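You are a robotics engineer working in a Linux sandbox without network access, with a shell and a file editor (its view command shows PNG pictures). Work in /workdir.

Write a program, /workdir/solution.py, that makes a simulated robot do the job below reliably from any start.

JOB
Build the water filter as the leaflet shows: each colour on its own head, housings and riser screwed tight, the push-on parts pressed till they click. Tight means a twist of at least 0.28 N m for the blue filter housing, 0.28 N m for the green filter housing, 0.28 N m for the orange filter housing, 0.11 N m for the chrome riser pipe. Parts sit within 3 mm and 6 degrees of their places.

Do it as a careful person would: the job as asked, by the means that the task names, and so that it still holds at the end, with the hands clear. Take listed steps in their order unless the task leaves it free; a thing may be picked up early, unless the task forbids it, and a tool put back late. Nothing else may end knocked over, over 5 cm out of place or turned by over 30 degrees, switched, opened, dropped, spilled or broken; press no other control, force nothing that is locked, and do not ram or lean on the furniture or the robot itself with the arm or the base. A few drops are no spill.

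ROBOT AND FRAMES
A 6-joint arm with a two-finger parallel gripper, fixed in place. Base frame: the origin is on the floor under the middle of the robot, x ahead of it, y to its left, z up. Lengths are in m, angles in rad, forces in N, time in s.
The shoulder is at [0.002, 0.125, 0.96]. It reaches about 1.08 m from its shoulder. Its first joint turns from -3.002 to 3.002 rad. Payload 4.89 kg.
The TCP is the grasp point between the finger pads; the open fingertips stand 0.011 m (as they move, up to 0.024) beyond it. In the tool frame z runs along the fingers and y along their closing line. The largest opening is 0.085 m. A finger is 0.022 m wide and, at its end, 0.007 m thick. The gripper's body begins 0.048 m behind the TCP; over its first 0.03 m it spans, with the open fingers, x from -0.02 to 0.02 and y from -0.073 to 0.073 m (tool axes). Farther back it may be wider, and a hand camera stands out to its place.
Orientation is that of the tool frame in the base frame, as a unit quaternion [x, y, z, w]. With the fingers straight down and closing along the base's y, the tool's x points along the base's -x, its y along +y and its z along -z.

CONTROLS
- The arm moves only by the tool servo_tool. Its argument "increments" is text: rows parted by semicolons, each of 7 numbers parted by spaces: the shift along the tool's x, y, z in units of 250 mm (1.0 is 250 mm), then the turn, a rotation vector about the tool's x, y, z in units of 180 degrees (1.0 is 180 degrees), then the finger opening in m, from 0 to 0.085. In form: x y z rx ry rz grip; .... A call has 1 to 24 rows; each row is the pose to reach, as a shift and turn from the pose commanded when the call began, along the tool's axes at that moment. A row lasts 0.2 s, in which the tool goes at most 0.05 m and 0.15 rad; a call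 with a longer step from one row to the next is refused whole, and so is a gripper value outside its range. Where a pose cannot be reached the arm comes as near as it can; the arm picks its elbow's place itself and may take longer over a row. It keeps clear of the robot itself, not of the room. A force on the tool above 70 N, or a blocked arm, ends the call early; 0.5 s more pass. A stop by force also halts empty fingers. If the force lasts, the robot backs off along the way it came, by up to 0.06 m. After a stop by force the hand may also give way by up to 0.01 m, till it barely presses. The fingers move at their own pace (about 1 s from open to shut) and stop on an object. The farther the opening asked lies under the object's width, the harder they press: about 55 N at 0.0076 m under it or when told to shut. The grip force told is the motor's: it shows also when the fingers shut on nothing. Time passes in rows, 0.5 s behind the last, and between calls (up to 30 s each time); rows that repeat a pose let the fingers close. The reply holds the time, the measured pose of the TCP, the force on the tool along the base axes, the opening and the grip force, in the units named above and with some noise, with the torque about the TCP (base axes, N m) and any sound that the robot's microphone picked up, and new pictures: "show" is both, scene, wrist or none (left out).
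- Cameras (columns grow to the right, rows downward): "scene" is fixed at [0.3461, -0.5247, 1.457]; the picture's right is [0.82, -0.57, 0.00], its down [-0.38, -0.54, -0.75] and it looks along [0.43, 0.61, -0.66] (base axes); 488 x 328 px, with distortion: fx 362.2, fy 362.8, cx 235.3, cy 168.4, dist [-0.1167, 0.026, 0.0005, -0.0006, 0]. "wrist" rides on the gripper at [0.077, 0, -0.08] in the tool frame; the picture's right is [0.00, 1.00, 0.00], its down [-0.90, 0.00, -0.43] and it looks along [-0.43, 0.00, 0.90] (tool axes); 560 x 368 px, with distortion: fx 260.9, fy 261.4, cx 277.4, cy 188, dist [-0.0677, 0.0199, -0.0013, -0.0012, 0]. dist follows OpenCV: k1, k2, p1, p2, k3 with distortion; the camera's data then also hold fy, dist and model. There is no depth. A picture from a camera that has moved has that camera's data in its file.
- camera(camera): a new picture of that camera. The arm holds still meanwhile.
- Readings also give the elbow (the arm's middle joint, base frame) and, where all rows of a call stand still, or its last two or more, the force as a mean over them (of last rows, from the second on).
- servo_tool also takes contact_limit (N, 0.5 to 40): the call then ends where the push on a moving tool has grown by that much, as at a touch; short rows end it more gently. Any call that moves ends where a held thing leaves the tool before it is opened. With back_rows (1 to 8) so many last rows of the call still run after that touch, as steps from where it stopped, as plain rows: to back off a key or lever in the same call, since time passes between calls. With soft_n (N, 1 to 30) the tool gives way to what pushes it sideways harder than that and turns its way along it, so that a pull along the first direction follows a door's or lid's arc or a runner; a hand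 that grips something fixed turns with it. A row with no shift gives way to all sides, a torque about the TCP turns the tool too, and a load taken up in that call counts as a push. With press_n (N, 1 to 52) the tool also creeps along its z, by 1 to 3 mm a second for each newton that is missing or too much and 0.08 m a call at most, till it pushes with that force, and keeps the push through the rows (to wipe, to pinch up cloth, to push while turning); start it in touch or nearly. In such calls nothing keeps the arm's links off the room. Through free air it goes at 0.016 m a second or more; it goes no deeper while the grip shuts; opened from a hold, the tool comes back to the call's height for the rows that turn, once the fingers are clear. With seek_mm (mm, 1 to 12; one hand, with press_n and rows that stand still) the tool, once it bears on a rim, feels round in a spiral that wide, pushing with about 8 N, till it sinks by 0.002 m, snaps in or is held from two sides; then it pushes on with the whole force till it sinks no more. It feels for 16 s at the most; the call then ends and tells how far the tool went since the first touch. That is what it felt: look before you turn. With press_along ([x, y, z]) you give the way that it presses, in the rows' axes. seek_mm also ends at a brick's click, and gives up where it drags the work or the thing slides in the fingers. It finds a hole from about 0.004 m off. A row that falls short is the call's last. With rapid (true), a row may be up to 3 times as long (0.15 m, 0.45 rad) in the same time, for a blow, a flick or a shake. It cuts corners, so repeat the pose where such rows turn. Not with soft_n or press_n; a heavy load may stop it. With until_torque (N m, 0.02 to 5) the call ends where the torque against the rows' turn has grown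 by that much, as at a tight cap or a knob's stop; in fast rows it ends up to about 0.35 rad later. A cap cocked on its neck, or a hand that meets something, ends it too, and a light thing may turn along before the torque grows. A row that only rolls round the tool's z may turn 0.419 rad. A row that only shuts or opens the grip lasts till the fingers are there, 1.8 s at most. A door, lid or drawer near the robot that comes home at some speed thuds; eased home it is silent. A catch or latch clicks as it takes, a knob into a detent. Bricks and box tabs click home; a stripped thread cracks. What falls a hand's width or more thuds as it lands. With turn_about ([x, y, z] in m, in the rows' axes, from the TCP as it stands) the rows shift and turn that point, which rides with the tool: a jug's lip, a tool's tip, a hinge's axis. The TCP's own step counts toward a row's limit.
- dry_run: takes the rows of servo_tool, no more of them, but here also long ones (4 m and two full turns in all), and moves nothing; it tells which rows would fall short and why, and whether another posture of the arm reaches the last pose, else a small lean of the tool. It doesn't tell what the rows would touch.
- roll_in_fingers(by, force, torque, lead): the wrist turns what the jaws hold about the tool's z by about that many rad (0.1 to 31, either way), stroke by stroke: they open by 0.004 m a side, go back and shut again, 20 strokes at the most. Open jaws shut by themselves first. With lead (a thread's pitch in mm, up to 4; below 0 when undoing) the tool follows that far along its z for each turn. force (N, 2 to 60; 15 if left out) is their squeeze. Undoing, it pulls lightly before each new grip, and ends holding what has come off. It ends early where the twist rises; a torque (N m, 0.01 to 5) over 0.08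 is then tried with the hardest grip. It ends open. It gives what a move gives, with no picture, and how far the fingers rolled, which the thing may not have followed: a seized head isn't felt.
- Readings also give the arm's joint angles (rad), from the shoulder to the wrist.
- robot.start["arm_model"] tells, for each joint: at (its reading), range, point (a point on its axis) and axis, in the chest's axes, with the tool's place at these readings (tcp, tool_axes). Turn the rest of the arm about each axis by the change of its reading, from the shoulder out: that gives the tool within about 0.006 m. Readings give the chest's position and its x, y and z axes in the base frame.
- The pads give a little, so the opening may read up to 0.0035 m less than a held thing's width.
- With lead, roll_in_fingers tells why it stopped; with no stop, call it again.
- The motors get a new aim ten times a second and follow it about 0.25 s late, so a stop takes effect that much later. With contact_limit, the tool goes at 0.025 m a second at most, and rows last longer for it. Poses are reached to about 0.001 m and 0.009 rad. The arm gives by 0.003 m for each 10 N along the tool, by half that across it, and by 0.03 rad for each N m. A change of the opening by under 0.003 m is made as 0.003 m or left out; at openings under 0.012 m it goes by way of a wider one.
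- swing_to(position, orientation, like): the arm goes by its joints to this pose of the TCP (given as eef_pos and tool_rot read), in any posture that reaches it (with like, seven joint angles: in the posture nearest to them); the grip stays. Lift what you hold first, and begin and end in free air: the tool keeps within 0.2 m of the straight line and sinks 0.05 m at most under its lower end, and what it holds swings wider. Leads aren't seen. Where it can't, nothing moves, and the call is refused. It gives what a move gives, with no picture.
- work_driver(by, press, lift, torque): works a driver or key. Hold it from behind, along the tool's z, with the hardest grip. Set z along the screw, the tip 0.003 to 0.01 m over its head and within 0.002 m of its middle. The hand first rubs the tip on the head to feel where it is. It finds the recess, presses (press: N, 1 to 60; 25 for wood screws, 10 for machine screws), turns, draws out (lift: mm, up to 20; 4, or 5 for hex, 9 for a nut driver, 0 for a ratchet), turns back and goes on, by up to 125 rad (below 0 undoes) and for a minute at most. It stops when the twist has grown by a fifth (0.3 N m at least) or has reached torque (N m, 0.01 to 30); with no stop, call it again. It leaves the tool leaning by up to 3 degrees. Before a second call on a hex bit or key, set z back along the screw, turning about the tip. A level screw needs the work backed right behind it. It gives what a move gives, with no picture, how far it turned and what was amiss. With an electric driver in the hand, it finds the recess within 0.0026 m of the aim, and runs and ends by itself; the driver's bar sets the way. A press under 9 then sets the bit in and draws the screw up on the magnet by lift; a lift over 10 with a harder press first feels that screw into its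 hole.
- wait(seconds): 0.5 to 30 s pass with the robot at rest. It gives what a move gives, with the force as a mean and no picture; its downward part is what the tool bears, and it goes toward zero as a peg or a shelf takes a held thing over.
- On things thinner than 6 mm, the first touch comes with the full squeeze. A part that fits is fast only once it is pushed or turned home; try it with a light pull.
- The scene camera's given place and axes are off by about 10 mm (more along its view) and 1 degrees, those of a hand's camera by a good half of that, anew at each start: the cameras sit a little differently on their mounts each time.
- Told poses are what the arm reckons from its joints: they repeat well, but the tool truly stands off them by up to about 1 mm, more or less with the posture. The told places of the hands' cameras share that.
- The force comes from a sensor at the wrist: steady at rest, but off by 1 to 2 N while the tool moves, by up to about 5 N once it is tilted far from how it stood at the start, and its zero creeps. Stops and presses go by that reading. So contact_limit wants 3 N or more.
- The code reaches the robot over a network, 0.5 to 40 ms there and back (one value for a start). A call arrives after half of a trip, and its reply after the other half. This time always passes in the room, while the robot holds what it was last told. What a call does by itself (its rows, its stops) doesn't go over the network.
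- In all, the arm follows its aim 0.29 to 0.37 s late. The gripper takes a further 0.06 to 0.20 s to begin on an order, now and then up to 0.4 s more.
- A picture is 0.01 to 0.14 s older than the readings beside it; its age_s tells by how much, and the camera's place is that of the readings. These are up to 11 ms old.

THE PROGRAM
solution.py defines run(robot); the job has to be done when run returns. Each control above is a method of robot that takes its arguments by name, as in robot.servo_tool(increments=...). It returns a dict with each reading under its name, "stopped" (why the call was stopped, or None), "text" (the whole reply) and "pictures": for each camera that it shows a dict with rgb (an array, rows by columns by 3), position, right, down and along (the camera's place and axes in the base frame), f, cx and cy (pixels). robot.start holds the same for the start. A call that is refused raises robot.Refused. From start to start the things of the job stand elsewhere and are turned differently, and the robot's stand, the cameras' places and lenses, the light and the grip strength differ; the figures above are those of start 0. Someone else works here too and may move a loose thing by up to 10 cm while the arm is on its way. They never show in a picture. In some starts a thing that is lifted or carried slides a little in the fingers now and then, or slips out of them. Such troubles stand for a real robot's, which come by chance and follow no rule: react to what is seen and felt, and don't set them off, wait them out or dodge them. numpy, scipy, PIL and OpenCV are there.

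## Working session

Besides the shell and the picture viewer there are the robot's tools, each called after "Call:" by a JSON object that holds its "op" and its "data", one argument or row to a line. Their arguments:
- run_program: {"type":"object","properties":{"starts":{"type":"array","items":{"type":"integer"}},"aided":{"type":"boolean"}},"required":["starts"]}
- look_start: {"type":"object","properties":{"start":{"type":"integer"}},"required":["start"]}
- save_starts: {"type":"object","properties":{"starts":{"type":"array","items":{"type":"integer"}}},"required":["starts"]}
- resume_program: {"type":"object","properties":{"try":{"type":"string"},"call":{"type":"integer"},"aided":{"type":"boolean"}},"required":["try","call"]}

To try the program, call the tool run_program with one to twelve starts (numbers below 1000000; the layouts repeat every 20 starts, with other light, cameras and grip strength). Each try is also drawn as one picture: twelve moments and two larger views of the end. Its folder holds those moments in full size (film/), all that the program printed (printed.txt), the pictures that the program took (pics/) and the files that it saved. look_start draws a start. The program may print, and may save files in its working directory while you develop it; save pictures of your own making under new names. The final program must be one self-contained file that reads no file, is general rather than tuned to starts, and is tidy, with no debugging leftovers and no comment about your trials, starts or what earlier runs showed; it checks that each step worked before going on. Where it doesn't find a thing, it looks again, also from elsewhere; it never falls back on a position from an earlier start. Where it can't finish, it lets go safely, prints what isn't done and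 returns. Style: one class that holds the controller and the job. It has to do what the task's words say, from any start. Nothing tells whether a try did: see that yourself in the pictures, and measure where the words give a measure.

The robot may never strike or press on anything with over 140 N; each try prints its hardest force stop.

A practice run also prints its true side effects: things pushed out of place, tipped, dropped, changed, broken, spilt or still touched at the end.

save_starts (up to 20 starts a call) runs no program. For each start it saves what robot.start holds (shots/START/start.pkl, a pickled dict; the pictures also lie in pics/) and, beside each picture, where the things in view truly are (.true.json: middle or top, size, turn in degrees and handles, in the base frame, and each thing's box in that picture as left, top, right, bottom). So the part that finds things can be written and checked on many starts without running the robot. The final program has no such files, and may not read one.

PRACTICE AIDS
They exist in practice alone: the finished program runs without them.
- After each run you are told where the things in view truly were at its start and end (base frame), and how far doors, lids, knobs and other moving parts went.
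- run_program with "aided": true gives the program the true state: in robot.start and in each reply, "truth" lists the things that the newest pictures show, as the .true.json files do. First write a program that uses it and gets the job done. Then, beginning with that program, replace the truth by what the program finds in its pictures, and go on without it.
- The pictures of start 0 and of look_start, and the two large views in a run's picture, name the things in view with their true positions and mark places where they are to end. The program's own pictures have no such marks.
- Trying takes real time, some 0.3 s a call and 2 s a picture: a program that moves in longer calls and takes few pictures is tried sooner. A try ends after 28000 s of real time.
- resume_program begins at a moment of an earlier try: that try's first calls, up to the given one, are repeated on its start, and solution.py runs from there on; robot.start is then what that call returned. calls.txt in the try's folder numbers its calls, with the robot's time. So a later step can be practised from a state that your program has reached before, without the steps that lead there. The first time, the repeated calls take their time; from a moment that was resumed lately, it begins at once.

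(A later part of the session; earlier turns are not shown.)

```bash
cd /workdir; cat src/b_parts.py
```

```text
def ramp(value, low, high):
    return np.clip((value - low) / (high - low), 0, 1)


def colour_map(view, name):
    """How much each pixel looks like a named surface, from 0 to 1.

    Grey is bluer than the work top and the trays, and darker than the white base.
    """
    if name not in view.maps:
        if name in HUES:
            match, saturation = hue_match(view.image / view.white, name)
            view.maps[name] = match * ramp(saturation - HUES[name][2], 0, 0.2)
        else:
            window = int(0.04 * view.focal[0] / max(view.camera[2, 3] - view.table, 0.15)) * 2 + 1
            here = np.log(view.image / view.white + 12)
            around = np.log(cv2.medianBlur(np.uint8(view.image), window) / view.white + 12)
            light, blue = (here - around).mean(2), here[..., 2] - here[..., 0]
            contrast = cv2.morphologyEx(light, cv2.MORPH_GRADIENT, np.ones((5, 5)))
            dull = ramp(np.ptp(here, axis=2), 0.5, 0.35)
            bluer = dull * ramp(blue - around[..., 2] + around[..., 0], 0.04, 0.16)
            darker = dull * ramp(light, -0.06, -0.18) * ramp(light, -0.9, -0.6) * ramp(blue, -0.03, 0.02)
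            on_white = ramp(np.ptp(around, axis=2), 0.16, 0.1)
            view.maps.update(black=ramp(light, -0.3, -0.65), grey=np.maximum(bluer, darker * on_white),
                             chrome=np.minimum(0.75 * ramp(contrast, 0.25, 0.7) + 0.6 * bluer, 1),
                             rim=ramp(contrast, 0.06, 0.18))
    return view.maps[name]


def skin_points(solids, spacing):
    """Points all over the solids' flanks and ends."""
    points = []
    for solid in solids:
        span, radius = solid[3:6] - solid[:3], solid[6:8].max()
        spokes = circle(max(6, int(2 * np.pi * radius / spacing)))[:, :2] @ np.array(across(unit(span)))
        for t in np.linspace(0, 1, int(norm(span) / spacing) + 2):
            r = solid[6] + (solid[7] - solid[6]) * t
            for ring in np.arange(r, 0, -spacing) if t in (0, 1) else (r,):
                points.append(solid[:3] + span * t + spokes * ring)
    return np.vstack(points)


def paint_out(view, clouds):
    """A copy of the view in which these convex clouds of points count as not seen."""
    clear = view.clear.copy()
    for cloud in clouds:
        hull = cv2.convexHull(np.int32(project(view, cloud)))
        cv2.fillConvexPoly(clear, hull, 0)
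        cv2.polylines(clear, [hull], True, 0, 4)
    return SimpleNamespace(**{**vars(view), "clear": clear})


CELL = 2 * MM


def stencil(layers, margin):
    """What a thing looks like from above: for each group of solids its height and a weight mask.

    The mask is positive on the solids and negative in a band round them.
    """
    clouds = [skin_points(solids, MM) for solids in layers]
    half = int(max(norm(c[:, :2], axis=1).max() for c in clouds) / CELL) + 6
    masks = np.zeros((len(clouds), 2 * half + 1, 2 * half + 1), bool)
    for mask, cloud in zip(masks, clouds):
        mask[tuple(np.round(cloud[:, 1::-1] / CELL).astype(int).T + half)] = True
    away = np.array([ndimage.distance_transform_edt(~mask) for mask in masks])
    result = []
    for i, cloud in enumerate(clouds):
        band = (away.argmin(0) == i) & (away[i] > margin) & (away[i] <= margin + 2)
        top = cloud[:, 2].max()
        height = top - min(0.3 * np.ptp(cloud[:, 2]), 5 * MM)
        result.append((height, np.float32(masks[i] / masks[i].sum() - band / max(band.sum(), 1)) / len(clouds)))
    return result


# ---------------------------------------------------------------------------------------- parts
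BASE_HEIGHT = 32 * MM
BASE_HALF = np.array([155, 60]) * MM
HEAD_X = {"blue": -92, "green": -9, "orange": 74}
HEAD_Y, DOT_Y, HEAD_TOP = 16, -26, 15
DOTS = np.vstack([lathe([(0, 0.2, 7, 7)], (x, DOT_Y, 0)) for x in HEAD_X.values()])
BASE_PEGS = np.vstack([lathe([(0, HEAD_TOP, 23, 23), (HEAD_TOP, 27, 6, 6)], (x, HEAD_Y, 0)) for x in HEAD_X.values()]
                      + [lathe([(0, height, r, r)], at) for at, r, height in
                         (((-133, -34, 0), 5, 10.5), ((33, -41, 0), 4.5, 12), ((132, -4, 0), 6, 13))])
RING_RADIUS, CORD = 25.15 * MM, 2 * MM
TRAY_FLOOR, TRAY_RIM, POST_TOP = 6 * MM, 14 * MM, 23 * MM
POSTS = np.vstack([lathe([(6, 23, 22.8, 22.8)], (x, -81, 0)) for x in (-76, 0, 76)])
TRAY_PEGS = np.vstack([lathe([(6, 16, 4.5, 4.5)], (x, 79, 0)) for x in (-70, 0, 75)])
TRAY_HALVES = {"fittings": np.array([120, 125]) * MM, "housings": np.array([120, 110]) * MM}
SPOUT_BEND = [(0, 0, 36), (0, 0, 54), (0, -3.7, 63), (0, -12, 66.5), (0, -44, 66.5), (0, -52, 63), (0, -55, 55),
              (0, -55, 42)]
ELBOW = np.vstack([lathe([(0, 28.5, 9.5, 9.5), (28.5, 30, 9.5, 8.5)]),
                   lathe([(0, 20, 6.4, 6.4), (20, 25, 4, 4)], (0, 0, 22.5), -Y)])
SPOUT_BODY = lathe([(0, 34, 12.5, 12.5), (34, 36, 12.5, 10.5)])


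RING_CORD = circle(24)[np.arange(-1, 24)] * RING_RADIUS / MM + 2 * Z


def kind(edges, patches, radius, length, holds=(), entry=0, bulk=None):
    """A kind of part: the solids whose edges show, those that show its colour, and those it fills.

    entry is how far above its seat it first meets what it goes over.
    """
    return SimpleNamespace(edges=edges, patches=patches, bulk=edges if bulk is None else bulk,
                           radius=radius * MM, length=length * MM, holds=holds, entry=entry * MM)


def hold(width, span, heights, cost=0.0, offset=0.0):
    """A place to grip: its width, its stretch of the axis and heights to aim at, in mm.

    With an offset its middle lies that far along y, and the fingers have to close that way.
    """
    return SimpleNamespace(width=width * MM, span=np.array(span) * MM, heights=np.array(heights) * MM,
                           cost=cost, offset=offset * MM)


KINDS = {
    "knob": kind(lathe([(0, 21, 11.8, 11.8), (21, 22, 11.8, 10.8)]), [lathe([(0, 22, 11.5, 11.5)])], 12, 22,
                 [hold(23.6, (1, 21), (13, 18))], 12),
    "elbow": kind(ELBOW, [ELBOW], 9.5, 30,
                  [hold(19, (1, 28), (20, 9, 4)), hold(34.5, (19.5, 25.5), (22.5,), 1.0, -7.75)], 10.5),
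    "ring": kind(None, [tube(RING_CORD, 1.5)], 27.2, 4, entry=22, bulk=tube(RING_CORD, 2)),
    "cartridge": kind(lathe([(0, 14, 17.5, 17.5), (14, 68, 17, 17), (68, 76.5, 17.5, 17.5), (76.5, 78, 17.5, 16)]),
                      [lathe([(0, 14, 17, 17)]), lathe([(68, 78, 17, 17)])], 17.5, 78,
                      [hold(35, (1, 77), (66, 45))], 12),
    "riser": kind(lathe([(0, 19, 12.8, 12.8), (19, 22, 12.8, 8), (22, 118, 8, 8), (118, 130, 4.4, 4.4)]),
                  [lathe([(0, 22, 12.8, 12.8)]), lathe([(85, 122, 8, 8)])], 13, 130,
                  [hold(16, (25, 117), (105, 65))], 13),
    "housing": kind(lathe([(0, 22, 27.3, 27.3), (92, 102, 26.8, 26.8), (102, 105, 26.8, 24), (105, 113, 4.5, 4.5)]),
                    [lathe([(0, 22, 27, 27)]), lathe([(92, 105, 26.5, 26.5)])], 27.3, 105,
                    [hold(53.6, (92, 102), (97,)), hold(53, (25, 90), (55,), 3.0)], 90,
                    lathe([(0, 105, 27.3, 27.3), (105, 113, 4.5, 4.5)])),
    "cap": kind(lathe([(0, 14, 9, 9), (14, 15, 9, 8)]), [lathe([(0, 15, 8.5, 8.5)])], 9, 15,
                [hold(18, (1, 14), (8, 13))], 8),
    "spout": kind(np.vstack([SPOUT_BODY, tube(SPOUT_BEND, 3.5)]),
                  [lathe([(0, 36, 10, 10)]), tube(SPOUT_BEND[1:], 3.5)], 12.5, 36,
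                  [hold(25, (1, 34), (24, 12)), hold(10, (38, 54), (46,), 5.0)], 12,
                  np.vstack([SPOUT_BODY, tube(SPOUT_BEND, 5)])),
}
ARMED = ("elbow", "spout")
SOCKETED = ("knob", "cartridge", "cap")  # their ends are told apart by the hole in the lower one
# The least score at which a part counts as seen.
SURE = {"knob": 0.22, "elbow": 0.16, "ring": 0.45, "cartridge": 0.18, "riser": 0.15, "housing": 0.2, "cap": 0.2,
        "spout": 0.18}
FIRM = 52  # a push (N) that takes any push-on part home
STOOD_UP_FIRST = ("housing", "cartridge")
TALL = ("housing", "cartridge", "riser")
# Screwed parts: the fingers' squeeze (N), the twist to reach (N m), the lead (mm), and how far
# below the part's top the fingertips grip.
THREADS = {"riser": (15, 0.16, 1.5, 38 * MM), "housing": (25, 0.4, 3.0, 13 * MM)}
# The leaflet's steps in their order: part, colour and seat on the base (mm).
STEPS = [("knob", "black", (33, -41, 0)), ("elbow", "grey", (-133, -34, 0)),
         *(("ring", "black", (x, HEAD_Y, 0)) for x in HEAD_X.values()),
         *(("cartridge", colour, (x, HEAD_Y, HEAD_TOP)) for colour, x in HEAD_X.items()),
         ("riser", "chrome", (132, -4, 0)),
         *(("housing", colour, (x, HEAD_Y, 3.5)) for colour, x in HEAD_X.items()),
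         *(("cap", "red", (x, HEAD_Y, 108.5)) for x in HEAD_X.values()),
         ("spout", "chrome", (132, -4, 118))]
PLAINEST_FIRST = ("housing", "cartridge", "cap", "ring", "knob", "riser", "spout", "elbow")


def stances(name):
    """The ways a part rests on a level floor at the origin, and the turns about the vertical to try."""
    shape, turns = KINDS[name], np.arange(36) * np.pi / 18
    found = [(np.eye(4), turns if name in ARMED else [0.0])]
    if name != "ring":
        for roll in {"elbow": (0.16, np.pi - 0.16), "spout": (0.07, np.pi - 0.07)}.get(name, (0.0,)):
            R = rot(np.pi / 2 * Y) @ rot((np.pi + roll) * Z)
            found.append((pose([-shape.length / 2, 0, shape.radius], R), turns))
    return found


def middle_of(name, T):
    return apply(T, KINDS[name].length / 2 * Z)


def end_for_end(name, T):
    return T @ pose(KINDS[name].length * Z, rot(np.pi * X))


def grasp(cost, tool, width, margin, standoff, family):
    """A way to grip: the tool's pose in the part's frame. A family differs only by a turn of the part."""
    return SimpleNamespace(cost=cost, tool=tool, width=width, opening=round(width + margin, 4),
                           standoff=standoff, family=family)


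def body_grasps(name, T, floor):
    """Ways to grip a part with the pads on two sides of its axis, the fingertips clear of the floor."""
    up, upright = T[2, :3], T[2, 2] > 0.9
    level = azimuth(up) + np.pi / 2 if tilt(T) > 0.3 else 0.0 if name in ARMED else azimuth(T[1, :3])
    for place, turn, pitch in itertools.product(KINDS[name].holds, level + np.arange(24) * np.pi / 12,
                                                range(-165, 181, 15)):
        closing = heading(turn)
        R = rot(np.radians(pitch) * closing) @ np.c_[np.cross(Z, closing), closing, -Z]
        lean = np.degrees(np.arccos(np.clip(-R[:, 2] @ up, -1, 1)))
        if abs(closing @ up) > 0.55 or lean > 63 or (place.offset and abs(closing[1]) < 0.97):
            continue
        posture = 0.08 * lean if upright else 0.04 * abs(abs(pitch) - 45) + 0.1 * max(lean - 45, 0)
        posture += place.cost + 6 * abs(closing @ up) + 0.4 * (1 + T[0, :3] @ R[:, 0])
        posture += 12 * max(R[2] @ TO_CAMERA - 0.85, 0)
        tip, centre = fingertip(place.width), closing * closing[1] * place.offset
        ends = np.array([(x, y * (place.width / 2 + 0.012), tip) for x in (-0.011, 0.011) for y in (-1, 1)])
        line = np.outer(np.arange(place.span[0] + MM / 2, place.span[1], MM), Z)
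        for height, x in itertools.product(place.heights, (0, -5.5 * MM, 5.5 * MM)):
            touching = pose(centre + height * Z - R @ [x, 0, tip], R)
            deepest = (apply(T @ touching, ends)[:, 2].min() - floor - 1.8 * MM) / np.cos(np.radians(lean))
            across_pad, _, along_pad = ((line - touching[:3, 3]) @ R).T
            standoff = 0.035 + (max(KINDS[name].length - height, 0) if upright else 0)
            for bite in {round(min(b * MM, deepest), 4) for b in (17, 10, 6, 4, 2.5)}:
                contact = np.sum((abs(across_pad) < 10 * MM) & (abs(tip + bite - along_pad - 0.016) < 0.015))
                if contact < 5 or bite < 1.5 * MM:
                    continue
                cost = posture + 0.35 * max(min(len(line), 14) - contact, 0) + 60 * abs(x)
                cost += 0.1 * max(7 - bite / MM, 0) ** 2 + 30 * abs(place.heights[0] - height)
                for margin, dearer in ((12 * MM, 0), (7 * MM, 2.5)):
                    yield grasp(cost + dearer, shifted(touching, bite * R[:, 2]), place.width, margin, standoff,
                                (place.width, pitch, height, x, bite, margin, turn if name in ARMED else 0))


def end_grasps(name, T):
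    """Ways to grip a small lying part by its two ends, for which the upper half of them is enough."""
    length, down = KINDS[name].length, unit(-T[2, :3] * [1, 1, 0])
    for side, lean, bite in itertools.product((-1, 1), (0, -0.3, 0.3), np.array([5, 2, 0, -1.5, -3]) * MM):
        R = rot(lean * Z) @ np.c_[np.cross(side * Z, down), side * Z, down]
        cost = 1 + 3 * abs(lean) + 0.04 * (5 - bite / MM) ** 2 + 0.4 * (1 + T[0, :3] @ R[:, 0])
        for margin, dearer in ((12 * MM, 0), (7 * MM, 2.5)):
            yield grasp(cost + dearer, pose(length / 2 * Z + (bite - fingertip(length)) * R[:, 2], R), length, margin,
                        0.035, (length, side, lean, bite, margin))


def wall_grasps(T, floor):
    """Ways to pinch a ring by its cord, at its highest point if it leans."""
    up = T[2, :3]
    for turn, side, lean in itertools.product(azimuth(up) + np.arange(12) * np.pi / 6, (-1, 1), (0, 0.17)):
        point = apply(T, (RING_RADIUS - 1.25 * MM) * heading(turn) + CORD * Z)
        outward = unit(T[:3, :3] @ heading(turn) * [1, 1, 0])
        R = hanging(azimuth(side * outward) - np.pi / 2, lean * np.cross(outward, Z))
        depth = min(3.5 * MM, point[2] - floor - 0.3 * MM)
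        drop = RING_RADIUS * (norm(up[:2]) - heading(turn) @ up)
        if drop < 1.2 * MM and (tilt(T) > 0.25 or not lean):
            cost = 3 * abs(tilt(T) / 2 - lean) + 0.4 * (1 + R[0, 0])
            yield grasp(cost, inv(T) @ pose(point + (depth - fingertip(0.005)) * R[:, 2], R),
                        5.5 * MM, 9.5 * MM, 0.03, (turn, side, lean))


def righting(ways):
    """Those grasps that come from above once the part is upright."""
    return [way for way in ways if way.tool[2, 2] < -0.25]
```

```bash
cd /workdir; cat src/d_look.py src/f_plan.py
```

```text
    # --------------------------------------------------------------------------------- looking
    def make_view(self, reply):
        picture = reply["pictures"]["wrist"]
        U, _, V = np.linalg.svd(np.array([picture["right"], picture["down"], picture["along"]]).T)
        told = pose(picture["position"], U @ V)
        view = SimpleNamespace(image=cv2.GaussianBlur(np.float32(picture["rgb"]), (0, 0), 0.7),
                               focal=np.array([picture["f"], picture.get("fy", picture["f"])]),
                               centre=np.array([picture["cx"], picture["cy"]]),
                               dist=np.array(picture.get("dist", np.zeros(5)), float),
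                               told=told, camera=told @ self.correction, tool=self.tool,
                               opening=self.reply["opening"], white=self.white, table=self.table, maps={})
        self.mask_fingers(view)
        return view

    @staticmethod
    def mask_fingers(view):
        view.clear = np.zeros(view.image.shape[:2], np.float32)
        view.clear[3:-3, 3:-3] = 1
        for side in (-1, 1):
            links = np.array([b[:3] + b[3] * d for b in linkage_balls(view.opening) if b[1] * side > 0
                              for d in (X, Y, -Y, Z)])
            for points in (finger_points(view.opening, side), links):
                hull = cv2.convexHull(np.int32(project(view, apply(view.tool, points))))
                cv2.fillConvexPoly(view.clear, hull, 0)
                cv2.polylines(view.clear, [hull], True, 0, 7)

    def snap(self):
        return self.make_view(self.robot.camera(camera="wrist"))

    def view_from(self, target, distance, yaw, lean=(0, 0, 0), aim=-0.12):
        """A picture of the target from this far, or from as much farther as the room demands.

        aim is how far below the picture's middle the target is to lie.
        """
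        outward = np.cross(unit(target * [1, 1, 0]), Z)
        camera, world = self.mount @ self.correction, self.surroundings(self.held, wary=True)
        for farther, more in itertools.product(np.arange(0, 0.25, 0.03), np.arange(0, 0.8, 0.1)):
            R = hanging(yaw, lean + more * outward)
            T = pose(target - R @ (camera[:3, 3] + (distance + farther) * camera[:3, :3] @ unit(Z + aim * Y)), R)
            if self.clearance(world, T) > 0.02:
                self.travel(T)
                break
        return self.snap()

    def views_round(self, target, distance, turns=(-1.1, 0, 1.1)):
        ahead = azimuth(self.base[:3, 1])
        if wrap(yaw_and_lean(self.tool[:3, :3])[0] - ahead) > 0:
            turns = turns[::-1]
        return [self.view_from(target, distance, ahead + turn) for turn in turns]

    # -------------------------------------------------------------------------------- the base
    def spot_base(self, view, radius, y, height):
        """The base's pose from three round marks in a row, blue, green and orange, or None."""
        spots = [round_spots(view, colour) for colour in HEAD_X]
        if not all(len(s) for s in spots):
            return None
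        eye = view.camera[:3, 3]
        rays = [on_plane(view, s[:, :2], eye[2] - 1) - eye for s in spots]
        sizes = [s[:, 2] / view.focal[0] * (r @ view.camera[:3, 2]) for s, r in zip(spots, rays)]
        blue, green, orange = rays[0][:, None, None], rays[1][None, :, None], rays[2][None, None]
        depth = (HEAD_X["orange"] - HEAD_X["blue"]) * MM / (norm(orange - blue, axis=-1) + 1e-6)
        error = norm((blue + orange) / 2 - green, axis=-1) * depth / (4 * MM)
        for size in np.ix_(*sizes):
            error = error + abs(np.log(size * depth / radius)) / 0.3
        error = error + np.maximum(depth - 0.8, 0) / 0.03
        if self.base is not None:
            error = error + abs(eye[2] - depth - height - self.base[2, 3]) / 0.03
        i, j, k = np.unravel_index(error.argmin(), error.shape)
        if error[i, j, k] > 3.5:
            return None
        R = rot(azimuth(rays[2][k] - rays[0][i]) * Z)
        return pose(eye + rays[1][j] * depth[i, 0, k] - R @ [HEAD_X["green"] * MM, y * MM, height], R)

    def find_base(self):
        """Looks down on the work top from several places until the three heads show."""
        height = self.tool[2, 3] + 0.08
        self.follow([shifted(self.tool, 0.08 * Z)])
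        for reach, bearing in itertools.product((0.56, 0.68, 0.45), (0.25, -0.15, 0.65, -0.55)):
            self.travel(pose(reach * heading(bearing) + height * Z, hanging(bearing - 0.25)))
            base = self.spot_base(self.snap(), 24 * MM, HEAD_Y, 12 * MM)
            if base is not None and self.calibrate(base):
                return
        raise RuntimeError("the filter base was not found")

    def calibrate(self, base):
        """Finds the base's pose and the camera's true place on the hand from the base's three dots."""
        dots = DOTS[:, :3]
        ahead, side = azimuth(base[:3, 1]), -base[:3, 0]
        x = np.r_[base[:3, 3], azimuth(base[:3, 0]), np.zeros(6)]
        first, spread = x.copy(), np.array([0.03, 0.03, 0.03, 0.1] + [0.02] * 3 + [0.03] * 3)
        views, marks = [], []

        def model(y):
            return pose(y[:3], rot(y[3] * Z)), nudge(y[4:])

        def misses(y):
            T, correction = model(y)
            return np.concatenate([project(v, apply(T, dot), v.told @ correction) - pixel
                                   for v, dot, pixel in marks] + [(y - first) / spread])

        for distance, turn, lean in ((0.3, 0, 0), (0.27, 0.7, 0), (0.24, 1.4, 0), (0.26, 2.4, -0.2), (0.23, 0, -0.45),
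                                     (0.2, 0, 0), (0.27, 0, 0.3), (0.27, -0.7, 0), (0.23, -1.4, 0)):
            T, self.correction = model(x)
            view = self.view_from(apply(T, dots[1]), distance, ahead + turn, lean * side)
            views.append(view)
            for colour, dot in zip(HEAD_X, dots):
                spots, place = round_spots(view, colour), apply(T, dot)
                radius = 7 * MM * view.focal[0] / norm(place - view.camera[:3, 3])
                spots = spots[abs(np.log(spots[:, 2] / radius)) < 0.4]
                off = norm(spots[:, :2] - project(view, place), axis=1)
                if len(spots) and off.min() < 3 * radius:
                    marks.append((view, dot, spots[off.argmin(), :2]))
            x = least_squares(misses, x, loss="soft_l1", x_scale=spread).x
        x, found = fit(views, model, x, spread, (3, 2, 1.5), solids=DOTS)
        dev('cal', len(marks), found, np.round(x, 4))  # DEV
        if len(marks) < 15 or found < 0.3:
            self.correction = np.eye(4)
            return False
        self.base, self.correction = model(x)
        self.table = self.base[2, 3] - BASE_HEIGHT
        bare = apply(self.base, [(u * MM, -0.04, 0) for u in (-105, -70, -50, -30, 0, 60, 90, 120)])
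        white = np.median(np.vstack([sample(v.image, project(v, bare)) for v in views]), axis=0)
        self.white = np.float32(white / white.max())
        return True

    def set_base(self, T):
        self.base = T
        for part in self.parts:
            if part.done:
                part.pose = T @ part.seat

    def blockers(self, *ignored):
        solids = [np.zeros((0, 9))]
        for part in self.parts:
            if part is self.held:
                part.pose = self.tool @ self.in_hand
            if part.pose is not None and not any(part is other for other in ignored):
                solids.append(self.bulk(part))
        return np.vstack(solids)

    def track_base(self, views, start):
        """Refines the base's pose by its dots. False if they aren't there, None if they are hidden."""
        def model(y):
            return start @ pose([y[0], y[1], 0], rot(y[2] * Z)), self.correction

        views = [v for v in views if unit(v.camera[:3, 3] - apply(start, DOTS[1, :3]))[2] > 0.35]
        blockers = np.vstack([self.blockers(), placed(start, BASE_PEGS)])
        x, found = fit(views, model, np.zeros(3), (3 * MM, 3 * MM, 0.004), (6, 4, 2, 1.5), blockers, DOTS)
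        T, tints = model(x)[0], []
        for view, (colour, dot) in itertools.product(views, zip(HEAD_X, DOTS)):
            points = apply(T, dot[3:6] + 4.5 * MM * circle(8))
            tints += list(sample(colour_map(view, colour), project(view, points[in_sight(view, points, blockers)])))
        dev("   base", (x * 1000).round(1), "found %.2f" % found, "tint %.2f" % np.mean(tints or [-1]), len(tints))  # DEV
        if len(tints) < 7:
            return None
        if found < (0.3 if np.mean(tints) > 0.25 else 0.75):
            return False
        self.set_base(T)
        return True

    def check_base(self, views):
        """Keeps the base's pose true, and looks for the base again if it has been moved.

        Returns whether the views showed it where it was.
        """
        if self.track_base(views, self.base) is not False:
            return True
        ahead, middle = azimuth(self.base[:3, 1]), apply(self.base, DOTS[1, :3])
        for distance, turn in itertools.product((0.33, 0.42), (0, 0.5, -0.5)):
            view = self.view_from(middle, distance, ahead + turn)
            guess = self.spot_base(view, 7 * MM, DOT_Y, 0.0)
            if guess is not None:
                ray = apply(guess, DOTS[1, :3]) - view.camera[:3, 3]
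                guess = shifted(guess, ray * (self.base[2, 3] - guess[2, 3]) / ray[2])
            if self.track_base([view], self.base if guess is None else guess):
                return False
        raise RuntimeError("the filter base is not where it was")

    def approach(self, target):
        """Travels to a pose on the base and returns a view from there; goes again if the base has moved."""
        self.travel(self.base @ target)
        view = self.snap()
        if not self.check_base([view]):
            self.travel(self.base @ target)
            view = self.snap()
            self.track_base([view], self.base)
        return view

    # ------------------------------------------------------------------------------- planning
    def crowding(self, world, T, way, rise, on_floor, limit):
        """A cost for how tight it is to come to and leave the tool's pose T; inf if it passes the limit."""
        shut, wide, back = hand_balls(round(way.width, 4)), hand_balls(way.opening), T @ pose(-way.standoff * Z)
        least = max(5 - np.sqrt(2 * max(limit, 0)), 0.6) * MM
        room = np.inf
        for P, balls in ((T, wide), (T, shut), *((T @ pose(-s * way.standoff * Z), wide) for s in (0.3, 0.65, 1)),
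                         (shifted(back, 0.04 * Z), wide), (shifted(T, 0.02 * Z), shut)):
            floor, other = self.gaps(world, moved(P, balls))
            room = min(room, other, np.inf if on_floor else floor + MM)
            if floor < 0.1 * MM or room < least:
                return np.inf
        for P in (shifted(T, rise * Z), back, T):
            arm = self.arm_balls(P)
            room = -np.inf if arm is None else min(room, min(self.gaps(world, arm)) - 0.01)
            if room < least:
                return np.inf
        return max(5 - room / MM, 0) ** 2 / 2

    @staticmethod
    def spares(name, way):
        """Whether the hand touches the part nowhere but with its pads."""
        sweep = [moved(way.tool, hand_balls(round(way.width + 4 * MM, 4)))]
        sweep += [moved(way.tool @ pose(-back * Z), hand_balls(way.opening)) for back in (0, 0.012, 0.025)]
        balls = np.vstack(sweep)
        return name == "ring" or (solid_distance(KINDS[name].bulk, balls[:, :3]) - balls[:, 3]).min() > 0.8 * MM

    def best_placing(self, world, name, way, goals, on_floor, limit):
        """The cost and the tool's pose of the best way to bring a grasped part to one of the goals."""
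        turns = [0.0] if name in ARMED else np.arange(12) * np.pi / 6 - azimuth(way.tool[:3, 1])
        tools = [goal @ pose(R=rot(turn * Z)) @ way.tool for goal in goals for turn in turns]
        facing = [0.5 * (1 + T[:3, 0] @ self.base[:3, 1]) for T in tools]
        rise, best = 0.04 + (0 if on_floor else KINDS[name].entry), (np.inf, None)
        for k in np.argsort(facing):
            if facing[k] < limit and tools[k][2, 2] < -0.25:
                cost = facing[k] + self.crowding(world, tools[k], way, rise, on_floor, limit - facing[k])
                if cost < limit:
                    limit, best = cost, (cost, tools[k])
        return best

    def plan(self, part, start, ways, goals=None, on_floor=False, limit=30.0):
        """The cheapest of these grasps that serves both at the start and at one of the goals, or None."""
        world, placings, best, patience = self.surroundings(part), {}, None, 400
        for way in sorted(ways, key=lambda w: w.cost):
            if way.cost >= limit or patience < 0:
                break
            if way.cost + placings.get(way.family, (0,))[0] >= limit:
                continue
            patience -= best is not None
            cost = way.cost + self.crowding(world, start @ way.tool, way, 0.03, True, limit - way.cost)
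            if cost >= limit or not self.spares(part.name, way):
                continue
            if way.family not in placings:
                placings[way.family] = (0.0, start @ way.tool) if goals is None else self.best_placing(
                    world, part.name, way, goals, on_floor, limit - way.cost)
            more, tool = placings[way.family]
            if cost + more < limit:
                limit = cost + more
                best = SimpleNamespace(**vars(way), total=limit, goal=tool @ inv(way.tool), on_floor=on_floor)
        return best

    def grasps(self, part, T):
        floor = self.floor_under(middle_of(part.name, T))
        ways = list(wall_grasps(T, floor) if part.name == "ring" else body_grasps(part.name, T, floor))
        if part.name in ("knob", "elbow", "cap") and tilt(T) > 1.3:
            ways += end_grasps(part.name, T)
        for way in ways:
            way.cost += 4 * sum(norm(T @ way.tool - missed) < 0.2 for missed in part.missed)
        return ways

    def free_spot(self, part):
        """The roomiest place to lay a part down: in a tray, or before the base."""
        spots = [apply(self.base, [x, -0.115, -BASE_HEIGHT]) for x in (-0.08, 0, 0.08)]
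        trays = [T for name, T in self.trays.items() if name == "fittings" or part.name in TALL]
        spots += [apply(T, [x, y, TRAY_FLOOR]) for T in trays
                  for x in np.linspace(-0.06, 0.06, 7) for y in np.linspace(-0.04, 0.04, 5)]
        world, spots = self.surroundings(part), np.array(spots)
        above = spots + 5 * MM * Z
        room = np.minimum(solid_distance(world.solids, above),
                          box_distance(np.vstack([world.walls, world.floors[1:2]]), above))
        return spots[np.argmax(np.minimum(room, 0.07) - 0.03 * norm(spots - part.pose[:3, 3], axis=1))]

    def plan_move(self, part):
        """The best next move for a loose part: to its seat, onto its foot, or to where it is easier to take."""
        name, ways = part.name, self.grasps(part, part.pose)
        seat = shifted(self.base @ part.seat, KINDS[name].entry * Z * (name == "ring"))
        upright = part.pose[2, 2] > 0.9
        best = self.plan(part, part.pose, righting(ways), [seat]) if upright or name not in STOOD_UP_FIRST else None
        if name == "ring" or (best and best.total < 7 + 4 * part.moves):
            return best
        spot, limit = self.free_spot(part) + 0.5 * MM * Z, best.total - 2 if best else 30.0
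        towards = [pose(spot, rot((azimuth(-spot) + turn) * Z)) for turn in (0, 0.8, -0.8, 1.6, -1.6, 2.4, -2.4, 3.1)]
        if name not in ("spout", "riser") and not (upright and norm(spot - part.pose[:3, 3]) < 0.02):
            standing = self.plan(part, part.pose, righting(ways), towards if name in ARMED else towards[:1], True, limit)
            best, limit = (standing, standing.total - 4) if standing else (best, limit)
        if upright or limit < 3 + 5 * part.moves:
            return best
        rest = max((stance for stance, _ in stances(name)[1:]), key=lambda s: s[2, :3] @ part.pose[2, :3])
        for laid in (T @ rest for T in towards[:5]):
            if self.plan(part, laid, righting(self.grasps(part, laid)), [seat] if name == "spout" else None, limit=6.5):
                best = self.plan(part, part.pose, ways, [laid], True, limit) or best
                if best and best.on_floor:
                    break
        return best
```

```bash
cd /workdir; cat src/e_find.py; cat dev/hook.py; cat dev/lg.sh; dev/lg.sh 029_start14 820 872 xxxx | cut -c1-200
```

```text
    # ------------------------------------------------------------------------- finding the parts
    def search(self, views, colour, layers, turns, floor, area, margin=1.0, count=3):
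        """Slides and turns a thing's look from above over the bench; returns the best (score, pose).

        The views are laid over each other at the height of each layer, where only what truly is
        at that height agrees with itself. area is (middle, half width, half depth) along the base.
        """
        frame = pose([*area[0][:2], floor], self.base[:3, :3])
        xs, ys = (np.arange(-half, half, CELL, dtype=np.float32) for half in area[1:])
        cells = np.stack([*np.meshgrid(xs, ys), np.zeros((len(ys), len(xs)))], -1)
        scores = np.zeros((len(turns), len(ys), len(xs)), np.float32)
        for height, mask in stencil(layers, margin):
            coarse = apply(frame, cv2.resize(cells, None, fx=0.25, fy=0.25) + height * Z)
            total, weight = 0.0, 0.2
            for view in views:
                pixels = cv2.resize(np.float32(project(view, coarse)), scores.shape[:0:-1])
                seen = cv2.remap(view.clear, pixels, None, cv2.INTER_LINEAR)
                total = total + seen * cv2.remap(colour_map(view, colour), pixels, None, cv2.INTER_LINEAR)
                weight = weight + seen
            middle = (len(mask) // 2,) * 2
            for score, turn in zip(scores, turns):
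                turned = cv2.warpAffine(mask, cv2.getRotationMatrix2D(middle, -np.degrees(turn), 1), mask.shape)
                score += cv2.filter2D(total / weight, -1, turned, borderType=cv2.BORDER_CONSTANT)
        found = []
        for _ in range(count):
            k, j, i = np.unravel_index(scores.argmax(), scores.shape)
            found.append((float(scores[k, j, i]), frame @ pose(cells[j, i], rot(turns[k] * Z))))
            alike = abs(wrap(np.array(turns) - turns[k])) < 0.7
            scores[alike, max(j - 6, 0):j + 7, max(i - 6, 0):i + 7] = -1
        return found

    def settle(self, views, name, T, spread, reaches=(5, 3, 2, 1.5), blockers=()):
        """Fits a part's pose to the views; spread is along and about the part's own axes."""
        middle = pose(KINDS[name].length / 2 * Z)
        x, found = fit(views, lambda y: (T @ middle @ nudge(y) @ inv(middle), self.correction), np.zeros(6),
                       spread, reaches, blockers, KINDS[name].edges)
        return T @ middle @ nudge(x) @ inv(middle), found

    @staticmethod
    def likeness(views, name, colour, T, blockers=()):
        """How much of the part's visible skin has its colour."""
        points = apply(T, skin_points(np.vstack(KINDS[name].patches), 3 * MM))
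        own, values = placed(T, KINDS[name].bulk if name != "ring" else KINDS[name].patches[0]), []
        for view in views:
            seen = in_sight(view, points, blockers) & ~hidden(own, points, view.camera[:3, 3], skin=1.2 * MM)
            values += list(sample(colour_map(view, colour), project(view, points[seen])))
        return float(np.sum(values) / max(len(values), 10))

    @staticmethod
    def best_views(views, point, count):
        """The views that show a point from nearest."""
        shown = [v for v in views if in_sight(v, point + 0.012 * circle(4)).all()]
        return sorted(shown, key=lambda v: norm(v.camera[:3, 3] - point))[:count]

    @staticmethod
    def resting_spread(name, T):
        """How far off a guess at a resting part may be, along and about the part's own axes."""
        if name == "ring":
            return [4 * MM] * 3 + [0.15, 0.15, 1e-4]
        if tilt(T) < 0.8:
            return [4 * MM, 4 * MM, 3 * MM, 0.004, 0.004, 0.15 if name in ARMED else 1e-4]
        return [4 * MM] * 3 + ([0.1, 0.05, 0.1] if name in ARMED else [0.03, 0.03, 1e-4])

    def rate(self, views, part, T, blockers=(), spread=None, reaches=(5, 3, 2, 1.5)):
        """Fits a guess at a part's pose to the views; returns how well it shows there, and the pose."""
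        near = self.best_views(views, middle_of(part.name, T), 4)
        spread = self.resting_spread(part.name, T) if spread is None else spread
        T, edges = self.settle(near, part.name, T, spread, reaches, blockers)
        return edges * self.likeness(near, part.name, part.colour, T, blockers), T

    def polish(self, views, part, score, T, blockers=()):
        """Improves on a fit by starting again from poses that it is easily mistaken for."""
        name, skin = part.name, skin_points(KINDS[part.name].bulk, 4 * MM)
        for mirrored in (True, False):
            tries = [T]
            if tilt(T) > 0.8 and mirrored and name not in SOCKETED:
                tries.append(end_for_end(name, T))
            if name in ARMED:
                rolls = (0, np.pi - 0.25, np.pi, np.pi + 0.25) if mirrored else (0, -0.15, 0.15)
                tries = [P @ pose(R=rot(roll * Z)) for P in tries for roll in rolls]
            floor = self.floor_under(middle_of(name, T))
            for P in tries:
                sunk = floor + (0 if mirrored else 2 * MM) - apply(P, skin)[:, 2].min()
                score, T = max((score, T), self.rate(views, part, shifted(P, sunk * Z), blockers), key=lambda r: r[0])
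        return score, T

    def guesses(self, views, part, floors, area, count):
        """Poses at which the views seem to show the part, each with the strength of its match."""
        for floor, (stance, turns) in itertools.product(floors, stances(part.name)):
            layers = [placed(stance, patch) for patch in KINDS[part.name].patches]
            if stance[2, 2] > 0.5 and part.name in ("cartridge", "housing"):
                layers = layers[-1:]
            margin = 2.0 if part.colour == "chrome" else 1.0
            for score, T in self.search(views, part.colour, layers, turns, floor, area, margin, count):
                if score > 0.12:
                    yield score, T @ stance

    @staticmethod
    def bulk(part):
        return placed(part.pose, KINDS[part.name].bulk)

    def without(self, views, parts):
        """The views with these parts painted out."""
        clouds = [skin_points(solid[None], 5 * MM) for p in parts if p.pose is not None for solid in self.bulk(p)]
        return [paint_out(view, clouds) for view in views]

    def is_free(self, part, T):
        """Whether the part could be at T without running through another."""
        core = apply(T, KINDS[part.name].patches[0][:, :6].reshape(-1, 2, 3).mean(1))
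        least = CORD if part.name == "ring" else KINDS[part.name].radius / 2
        others = self.blockers(part, *(p for p in self.parts if p.done and norm((p.seat - part.seat)[:2]) < MM))
        if part.name != "ring" and norm((inv(self.base @ part.seat) @ T)[:2, 3]) > 8 * MM:
            others = np.vstack([others, placed(self.base, BASE_PEGS)])
        return not len(others) or solid_distance(others, core).min() > least

    def locate(self, views, wanted, area, on_base=False):
        """Sets the poses of those wanted parts that show in the area."""
        if on_base:
            covered = [skin_points(solid[None], 5 * MM) for solid in placed(self.base, np.vstack([BASE_PEGS, DOTS]))]
        else:
            covered = [apply(self.base, list(itertools.product(*np.outer(BASE_HALF, (-1, 1)), (-BASE_HEIGHT, 0.012))))]
        views = self.without([paint_out(view, covered) for view in views], self.parts)
        wanted = sorted(wanted, key=lambda p: PLAINEST_FIRST.index(p.name))
        for (name, _), group in itertools.groupby(wanted, lambda p: (p.name, p.colour)):
            group = list(group)
            floors = [self.base[2, 3] if on_base else self.table + 4 * MM]
            if name == "ring":
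                floors.append(floors[0] + 13 * MM)
            found = [(match, *self.rate(views, group[0], T))
                     for match, T in self.guesses(views, group[0], floors, area, len(group) + 3)]
            found.sort(key=lambda f: -f[1] * np.sqrt(f[0]))
            for part in group:
                free = [(score, T) for _, score, T in found if self.is_free(part, T)][:1 + (name in ARMED)]
                score, T = max((self.polish(views, part, *f) for f in free), key=lambda f: f[0], default=(0, None))
                dev("  found", name, part.colour, "%.2f" % score, off(self, part, T))  # DEV
                if score > 0.6 * SURE[name]:
                    part.pose = T
                    views = self.without(views, [part])

    def find_trays(self, views, area):
        """The two trays, by their rims; the fittings' tray also by its three posts."""
        self.trays = {}
        for name, half in TRAY_HALVES.items():
            corners = (half / MM - 1.5) * np.array([(1, 1), (-1, 1), (-1, -1), (1, -1), (1, 1)])
            layers = [tube(np.c_[corners, np.full(5, 11.0)], 1.5)]
            if name == "fittings":
                layers.append(np.vstack([tube(circle(24)[np.arange(-1, 24)] * 24 + post[3:6] / MM - 3 * Z, 1.5)
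                                         for post in POSTS]))
            turns = np.radians(np.arange(0, 360 if name == "fittings" else 180, 2))
            hits = self.search(views, "rim", layers, turns, self.table, area, margin=3.0, count=8)
            hits = [(s, T) for s, T in hits if all(norm(T[:2, 3] - o[:2, 3]) > 0.15
                                                   for n, o in self.trays.items() if n != name)]
            dev('tray', name, [round(s, 2) for s, T in hits[:2]])  # DEV
            if hits and hits[0][0] > 0.2:
                self.trays[name] = hits[0][1]
        if "fittings" in self.trays:
            T = self.trays["fittings"]
            tops = POSTS.copy()
            tops[:, 2] = tops[:, 5] - 0.2 * MM
            x, found = fit(self.best_views(views, apply(T, POSTS[1, 3:6]), 4),
                           lambda y: (T @ pose([y[0], y[1], 0], rot(y[2] * Z)), self.correction),
                           np.zeros(3), (3 * MM, 3 * MM, 0.02), (3, 2, 1.5), solids=tops)
            self.trays["fittings"] = T @ pose([x[0], x[1], 0], rot(x[2] * Z))

    def survey(self, variant=0):
        """Looks over the whole bench for the trays and the loose parts; each variant from other places."""
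        loose = [p for p in self.parts if not p.done]
        for part in loose:
            part.pose = None
        self.set_grip(0.085)
        self.check_base([self.view_from(apply(self.base, DOTS[1, :3]), 0.3, azimuth(self.base[:3, 1]))])
        yaw = azimuth(self.base[:3, 1]) + (0, 0.5, -0.5)[variant % 3]
        xs, rows = np.linspace(-0.38, 0.38, 6), (-0.11, 0.05) if variant == 0 else (-0.2, -0.06, 0.08)
        spots = [apply(self.base, [x, y, -BASE_HEIGHT]) for k, y in enumerate(rows) for x in xs[::(-1) ** k]]
        views = [self.view_from(spot, 0.33, yaw) for spot in spots]
        area = (self.base[:3, 3], 0.56, 0.27 if variant == 0 else 0.34)
        self.find_trays(views, area)
        for T in self.trays.values():
            for y in (-0.03, 0.07):
                views += self.views_round(T[:3, 3] + y * self.base[:3, 1], 0.28, (-1.0, 0, 1.0) if y > 0 else (0,))
        self.locate(views, loose, area)
        missing = [p for p in loose if p.pose is None]
        if missing:
            views += self.views_round(self.base[:3, 3], 0.28)
            self.locate(views, missing, (self.base[:3, 3], 0.17, 0.08), on_base=True)

    def rate_on_seat(self, views, part):
        """Scores and poses for a part that is on or over its seat."""
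        name = part.name
        self.check_base(views)
        blockers = np.vstack([self.blockers(part), placed(self.base, BASE_PEGS[:6] if name == "ring" else DOTS)])
        heights = {"ring": (0, 5, 10, 15), "elbow": (1,), "spout": (2,)}.get(name, (0, 6))
        turns = np.linspace(-0.3, 0.3, 9) if name in ARMED else (0,)
        tries = [part.pose] + [self.base @ part.seat @ pose(height * MM * Z, rot(turn * Z))
                               for height in heights for turn in turns]
        lean = 0.05 if name == "spout" else 0.02
        spread = None if name == "ring" else [2 * MM, 2 * MM, 3 * MM, lean, lean, 0.1 if name in ARMED else 1e-4]
        rated = [self.rate(views, part, T, blockers, spread) for T in tries]
        return rated + [self.rate(views, part, max(rated, key=lambda r: r[0])[1], blockers, spread)]

    def rate_loose(self, views, part, within):
        """Scores and poses for a part that rests within this distance of where it was."""
        middle, blockers = middle_of(part.name, part.pose), self.blockers(part)
        others = self.without(views, [p for p in self.parts if p is not part])
        found = self.guesses(others, part, [self.floor_under(middle)], (middle, within, within), 3)
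        rated = [self.rate(views, part, T, blockers) for T in [part.pose] + [T for _, T in found]]
        rated = sorted((r for r in rated if self.is_free(part, r[1])), key=lambda r: -r[0])
        return [self.polish(views, part, *r, blockers) for r in rated[:2]]

    def recognise(self, views, part):
        """The part's best pose in close views of where it was, and its score as a share of a sure one."""
        beside, _, askew, _ = self.misplacement(part)
        rated = [(0.0, None)]
        if beside < 8 * MM and askew < 0.5:
            bonus = 1.8 if part.colour == "grey" else 1.3
            rated += [(bonus * score, T) for score, T in self.rate_on_seat(views, part)]
        for within, enough in ((0.05, 1.0), (0.14, 1.6)):
            if max(score for score, _ in rated) < enough * SURE[part.name]:
                rated += self.rate_loose(views, part, within)
        score, T = max(rated, key=lambda r: r[0])
        dev("  seen", part.name, np.round(sorted([r[0] for r in rated])[::-1][:5], 2), off(self, part, T))  # DEV
        return T, score / SURE[part.name]

    def hole_signs(self, views, part):
        """For each end that shows, whether it speaks for the part's pose (above zero) or for its reverse."""
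        shape, signs = KINDS[part.name], []
        face = shape.radius * np.vstack([0.72 * circle(16), 0.28 * circle(12)])
        for view, (height, outward) in itertools.product(views, ((0, -1), (shape.length, 1))):
            points = apply(part.pose, face + height * Z)
            facing = outward * part.pose[:3, 2] @ unit(view.camera[:3, 3] - points[0])
            if facing > 0.4 and in_sight(view, points, self.blockers(part)).all():
                light = np.log(sample(view.image, project(view, points)).max(1) + 8)
                signs.append(-outward * min(np.mean(abs(light[16:] - np.median(light[:16]))) - 0.15, 0.15))
        return signs

    def right_way_round(self, views, part):
        """Looks for the hole in a part's lower end, and turns its pose end for end if that is the other one."""
        axis, middle = part.pose[:3, 2], middle_of(part.name, part.pose)
        away = unit(axis * [1, 1, 0]) * np.sign(axis[:2] @ middle[:2])
        signs = self.hole_signs(views, part) if tilt(part.pose) < 0.8 else []
        for side in (away, -away):
            if tilt(part.pose) > 0.8 and not signs:
                end = middle - KINDS[part.name].length / 2 * side
                signs = self.hole_signs([self.view_from(end, 0.17, azimuth(side), 0.45 * np.cross(side, Z))], part)
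        dev("  hole", np.round(signs, 2))  # DEV
        if sum(signs) < 0:
            part.pose = self.rate(views, part, end_for_end(part.name, part.pose), self.blockers(part))[1]

    def close_look(self, part, least):
        """Views that show the part surely in their middle, following it if it has moved; else None."""
        self.grip = 0.085
        for _ in range(3):
            before = middle_of(part.name, part.pose)
            views = self.views_round(before, 0.17 + KINDS[part.name].length / 2)
            T, sureness = self.recognise(views, part)
            if sureness < least / 2:
                break
            part.pose = T
            if norm(middle_of(part.name, T) - before) < 0.025:
                return views if sureness >= least else None
        return None

    def inspect(self, part):
        """Finds a part from close by, and looks over the whole bench when it isn't where it was."""
        for variant, least in enumerate((1.0, 1.0, 0.8, 0.6)):
            if variant:
                self.survey(variant - 1)
                if part.pose is None:
                    part.pose = self.base @ part.seat
            views = None if part.pose is None else self.close_look(part, least)
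            if views:
                if part.name in SOCKETED and not part.fast:
                    self.right_way_round(views, part)
                self.refresh_neighbours(views, part)
                return views
        raise LookupError(f"the {part.colour} {part.name} is nowhere to be seen")

    def refresh_neighbours(self, views, part):
        skin = skin_points(self.bulk(part), 8 * MM)
        for other in self.parts:
            if other is not part and other.pose is not None and not other.done:
                if solid_distance(self.bulk(other), skin).min() < 0.03:
                    score, T = self.rate(views, other, other.pose, self.blockers(other))
                    if score > 0.8 * SURE[other.name]:
                        other.pose = T


# ---- dev hook
import pickle as _pk, traceback as _tb, time as _time, os as _os
np.set_printoptions(suppress=True, linewidth=200, precision=4)
_S = SimpleNamespace(p=None, t0=_time.time(), truth={})
_NAMES={('cartridge','blue'):'sediment',('cartridge','green'):'carbon',('cartridge','orange'):'mineral',('housing','blue'):'blue f',('housing','green'):'green f',('housing','orange'):'orange f',('cap','red'):'cap',('ring','black'):'sealing',('knob','black'):'knob',('elbow','grey'):'elbow',('riser','chrome'):'riser',('spout','chrome'):'spout'}
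_MID={'cartridge':(0,0,.039),'housing':(0,0,.0565),'cap':(0,0,.0075),'ring':(0,0,.002),'knob':(0,0,.011),'elbow':(0,-.0075,.015),'riser':(0,0,.065),'spout':(0,-.0235,.036)}
def dev(*a):
    with open('out.txt', 'a') as f: print('%4d %4.0f' % (len(_S.p.log) - 1, _time.time() - _S.t0), *a, file=f)
def off(b, part, T):
    """our pose against the truth (aided runs)"""
    if T is None: return ''
    m = apply(T, _MID[part.name]); here = 'at %s tilt %.0f' % ((1000 * m).round().astype(int), np.degrees(np.arccos(np.clip(T[2, 2], -1, 1))))
    c = [t for r in [e[2] for e in _S.p.log if e[2].get('truth')][-22:][::-1] for t in r['truth'] if _NAMES[part.name, part.colour] in t['name']]
    if not c: return here
    last = [t for t in [e[2] for e in _S.p.log if e[2].get('truth')][-1]['truth'] if _NAMES[part.name, part.colour] in t['name']]
    t = min(last if last and part.name not in ('cap', 'ring') else c, key=lambda t: norm(m - t['centre']))
    return here + ' ERR %s true tilt %s yaw %s' % ((1000 * (m - t['centre'])).round(1), t['tilt'], t['yaw'])
def mark(b, part):
    k = [p is part for p in b.parts].index(True); dev('=====', k, part.colour, part.name)
    _pk.dump({k: v for k, v in vars(b).items() if k not in ('robot', 'reply')}, open('state%d_%d.pkl' % (k, len(_S.p.log) - 1), 'wb'))
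class _Proxy:
    def __init__(s, robot):
        s.r = robot; s.start = robot.start; s.Refused = robot.Refused; s.log = [('start', {}, s.slim(robot.start))]
    def slim(s, r):
        r = dict(r)
        if r.get('pictures'):
            r['pictures'] = {k: {**v, 'rgb': cv2.imencode('.png', v['rgb'])[1]} for k, v in r['pictures'].items()}
        return r
    def __getattr__(s, name):
        def call(**kw):
            r = getattr(s.r, name)(**kw); s.log.append((name, kw, s.slim(r)))
            if 'heard' in r['text']: dev('   ', [l for l in r['text'].split('\n') if 'heard' in l])
            return r
        return call
def run(robot):
    p = _S.p = _Proxy(robot)
    try:
        if RESUME:
            b = FilterBuilder.__new__(FilterBuilder); vars(b).update(_pk.load(open(RESUME, 'rb'))); b.robot = p
            b.reply = p.wait(seconds=0.5)
        else:
            b = FilterBuilder(p)
        b.build()
    except Exception:
        dev(_tb.format_exc()); print(_tb.format_exc()[-600:])
    finally:
        dev('end'); _pk.dump(p.log, open('log.pkl', 'wb'))
#!/bin/bash
# lg.sh run from to [grep -v pattern]
grep -E "^ *[0-9]+ +[0-9]+ " /workdir/runs/$1/out.txt | awk -v a=$2 -v b=$3 '$1>=a && $1<=b' | grep -v "${4:-push \|slide \|   base }" | sed 's/np.float64//g; s/array//g; s/  */ /g' | cut -d' ' -f1-2,3- | cut -c1-170
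 821 1646 push 9.7 [-0.6 -0.1 0.3] 
 822 1648 push 8.7 [-0.5 -0.3 3.8] 
 823 1650 push 8.2 [-0.9 -0.5 6.2] 
 824 1652 push 7.7 [-1.3 -0.3 8.3] 
 825 1653 push 7.3 [-0.4 -0.1 9.9] 
 826 1655 push 5.8 [-1.2 0.1 12. ] 
 827 1657 push 5.6 [-2.7 -0.4 15.8] 
 828 1659 push 5.3 [-2.5 -0.4 18.9] 
 829 1661 push 4.8 [-2.7 -0.2 20.9] 
 830 1662 push 4.4 [-3.3 -0.4 24.9] 
 831 1664 push 4.2 [-2.7 0. 26.7] 
 832 1665 push 3.8 [-3.1 -0.4 30.6] 
 844 1685 base [ 0.2 -0.1 0. ] found 1.00 tint 0.99 72
 844 1686 seen cartridge [0.88 0.88 0.88 0.88 0. ] at [709 200 821] tilt 1 ERR [ 1. 1.1 -0.5] true tilt 1 yaw -90.0
 844 1686 hole [0.14 0.14 0.14]
 844 1686 offset [0.1 4.7 1.2 0. ] False
 846 1691 base [-0. -0.1 0.1] found 1.00 tint 1.00 24
 852 1697 push -1.0 [0. 0.2 0.1] 
 853 1697 push -3.0 [-0.3 -0.2 0.3] 
 854 1698 push -4.7 [ 0.4 -0.2 0.2] 
 855 1700 push -4.8 [ 0.6 -0.4 3.9] 
 856 1702 push -4.9 [ 1.6 -0.2 5.8] 
 857 1703 push -5.3 [ 0.9 0.4 10. ] 
 858 1705 push -5.3 [ 0.1 0.1 14.1] 
 859 1707 push -5.4 [-0.4 0.2 18.1] 
 860 1709 push -5.4 [ 0.2 0.2 19.9] 
 861 1710 push -5.6 [-1.1 0.4 23.5] 
 862 1712 push -6.0 [-0.8 0.5 27.1] 
 863 1715 push -6.1 [-0.7 0.5 29.6] 
 864 1717 ['heard: snap']
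 864 1717 push -10.0 [0.6 0.1 1.8] CLICK
 871 1728 base [ 0.2 0.2 -0.1] found 1.00 tint 0.99 72
 871 1729 seen cartridge [0.87 0.87 0.87 0.87 0. ] at [710 200 816] tilt 0 ERR [0.8 1. 0.3] true tilt 0 yaw -90.0
 871 1729 offset [0. 0.4 0.2 0. ] True
 871 1729 ===== 7 orange cartridge
```

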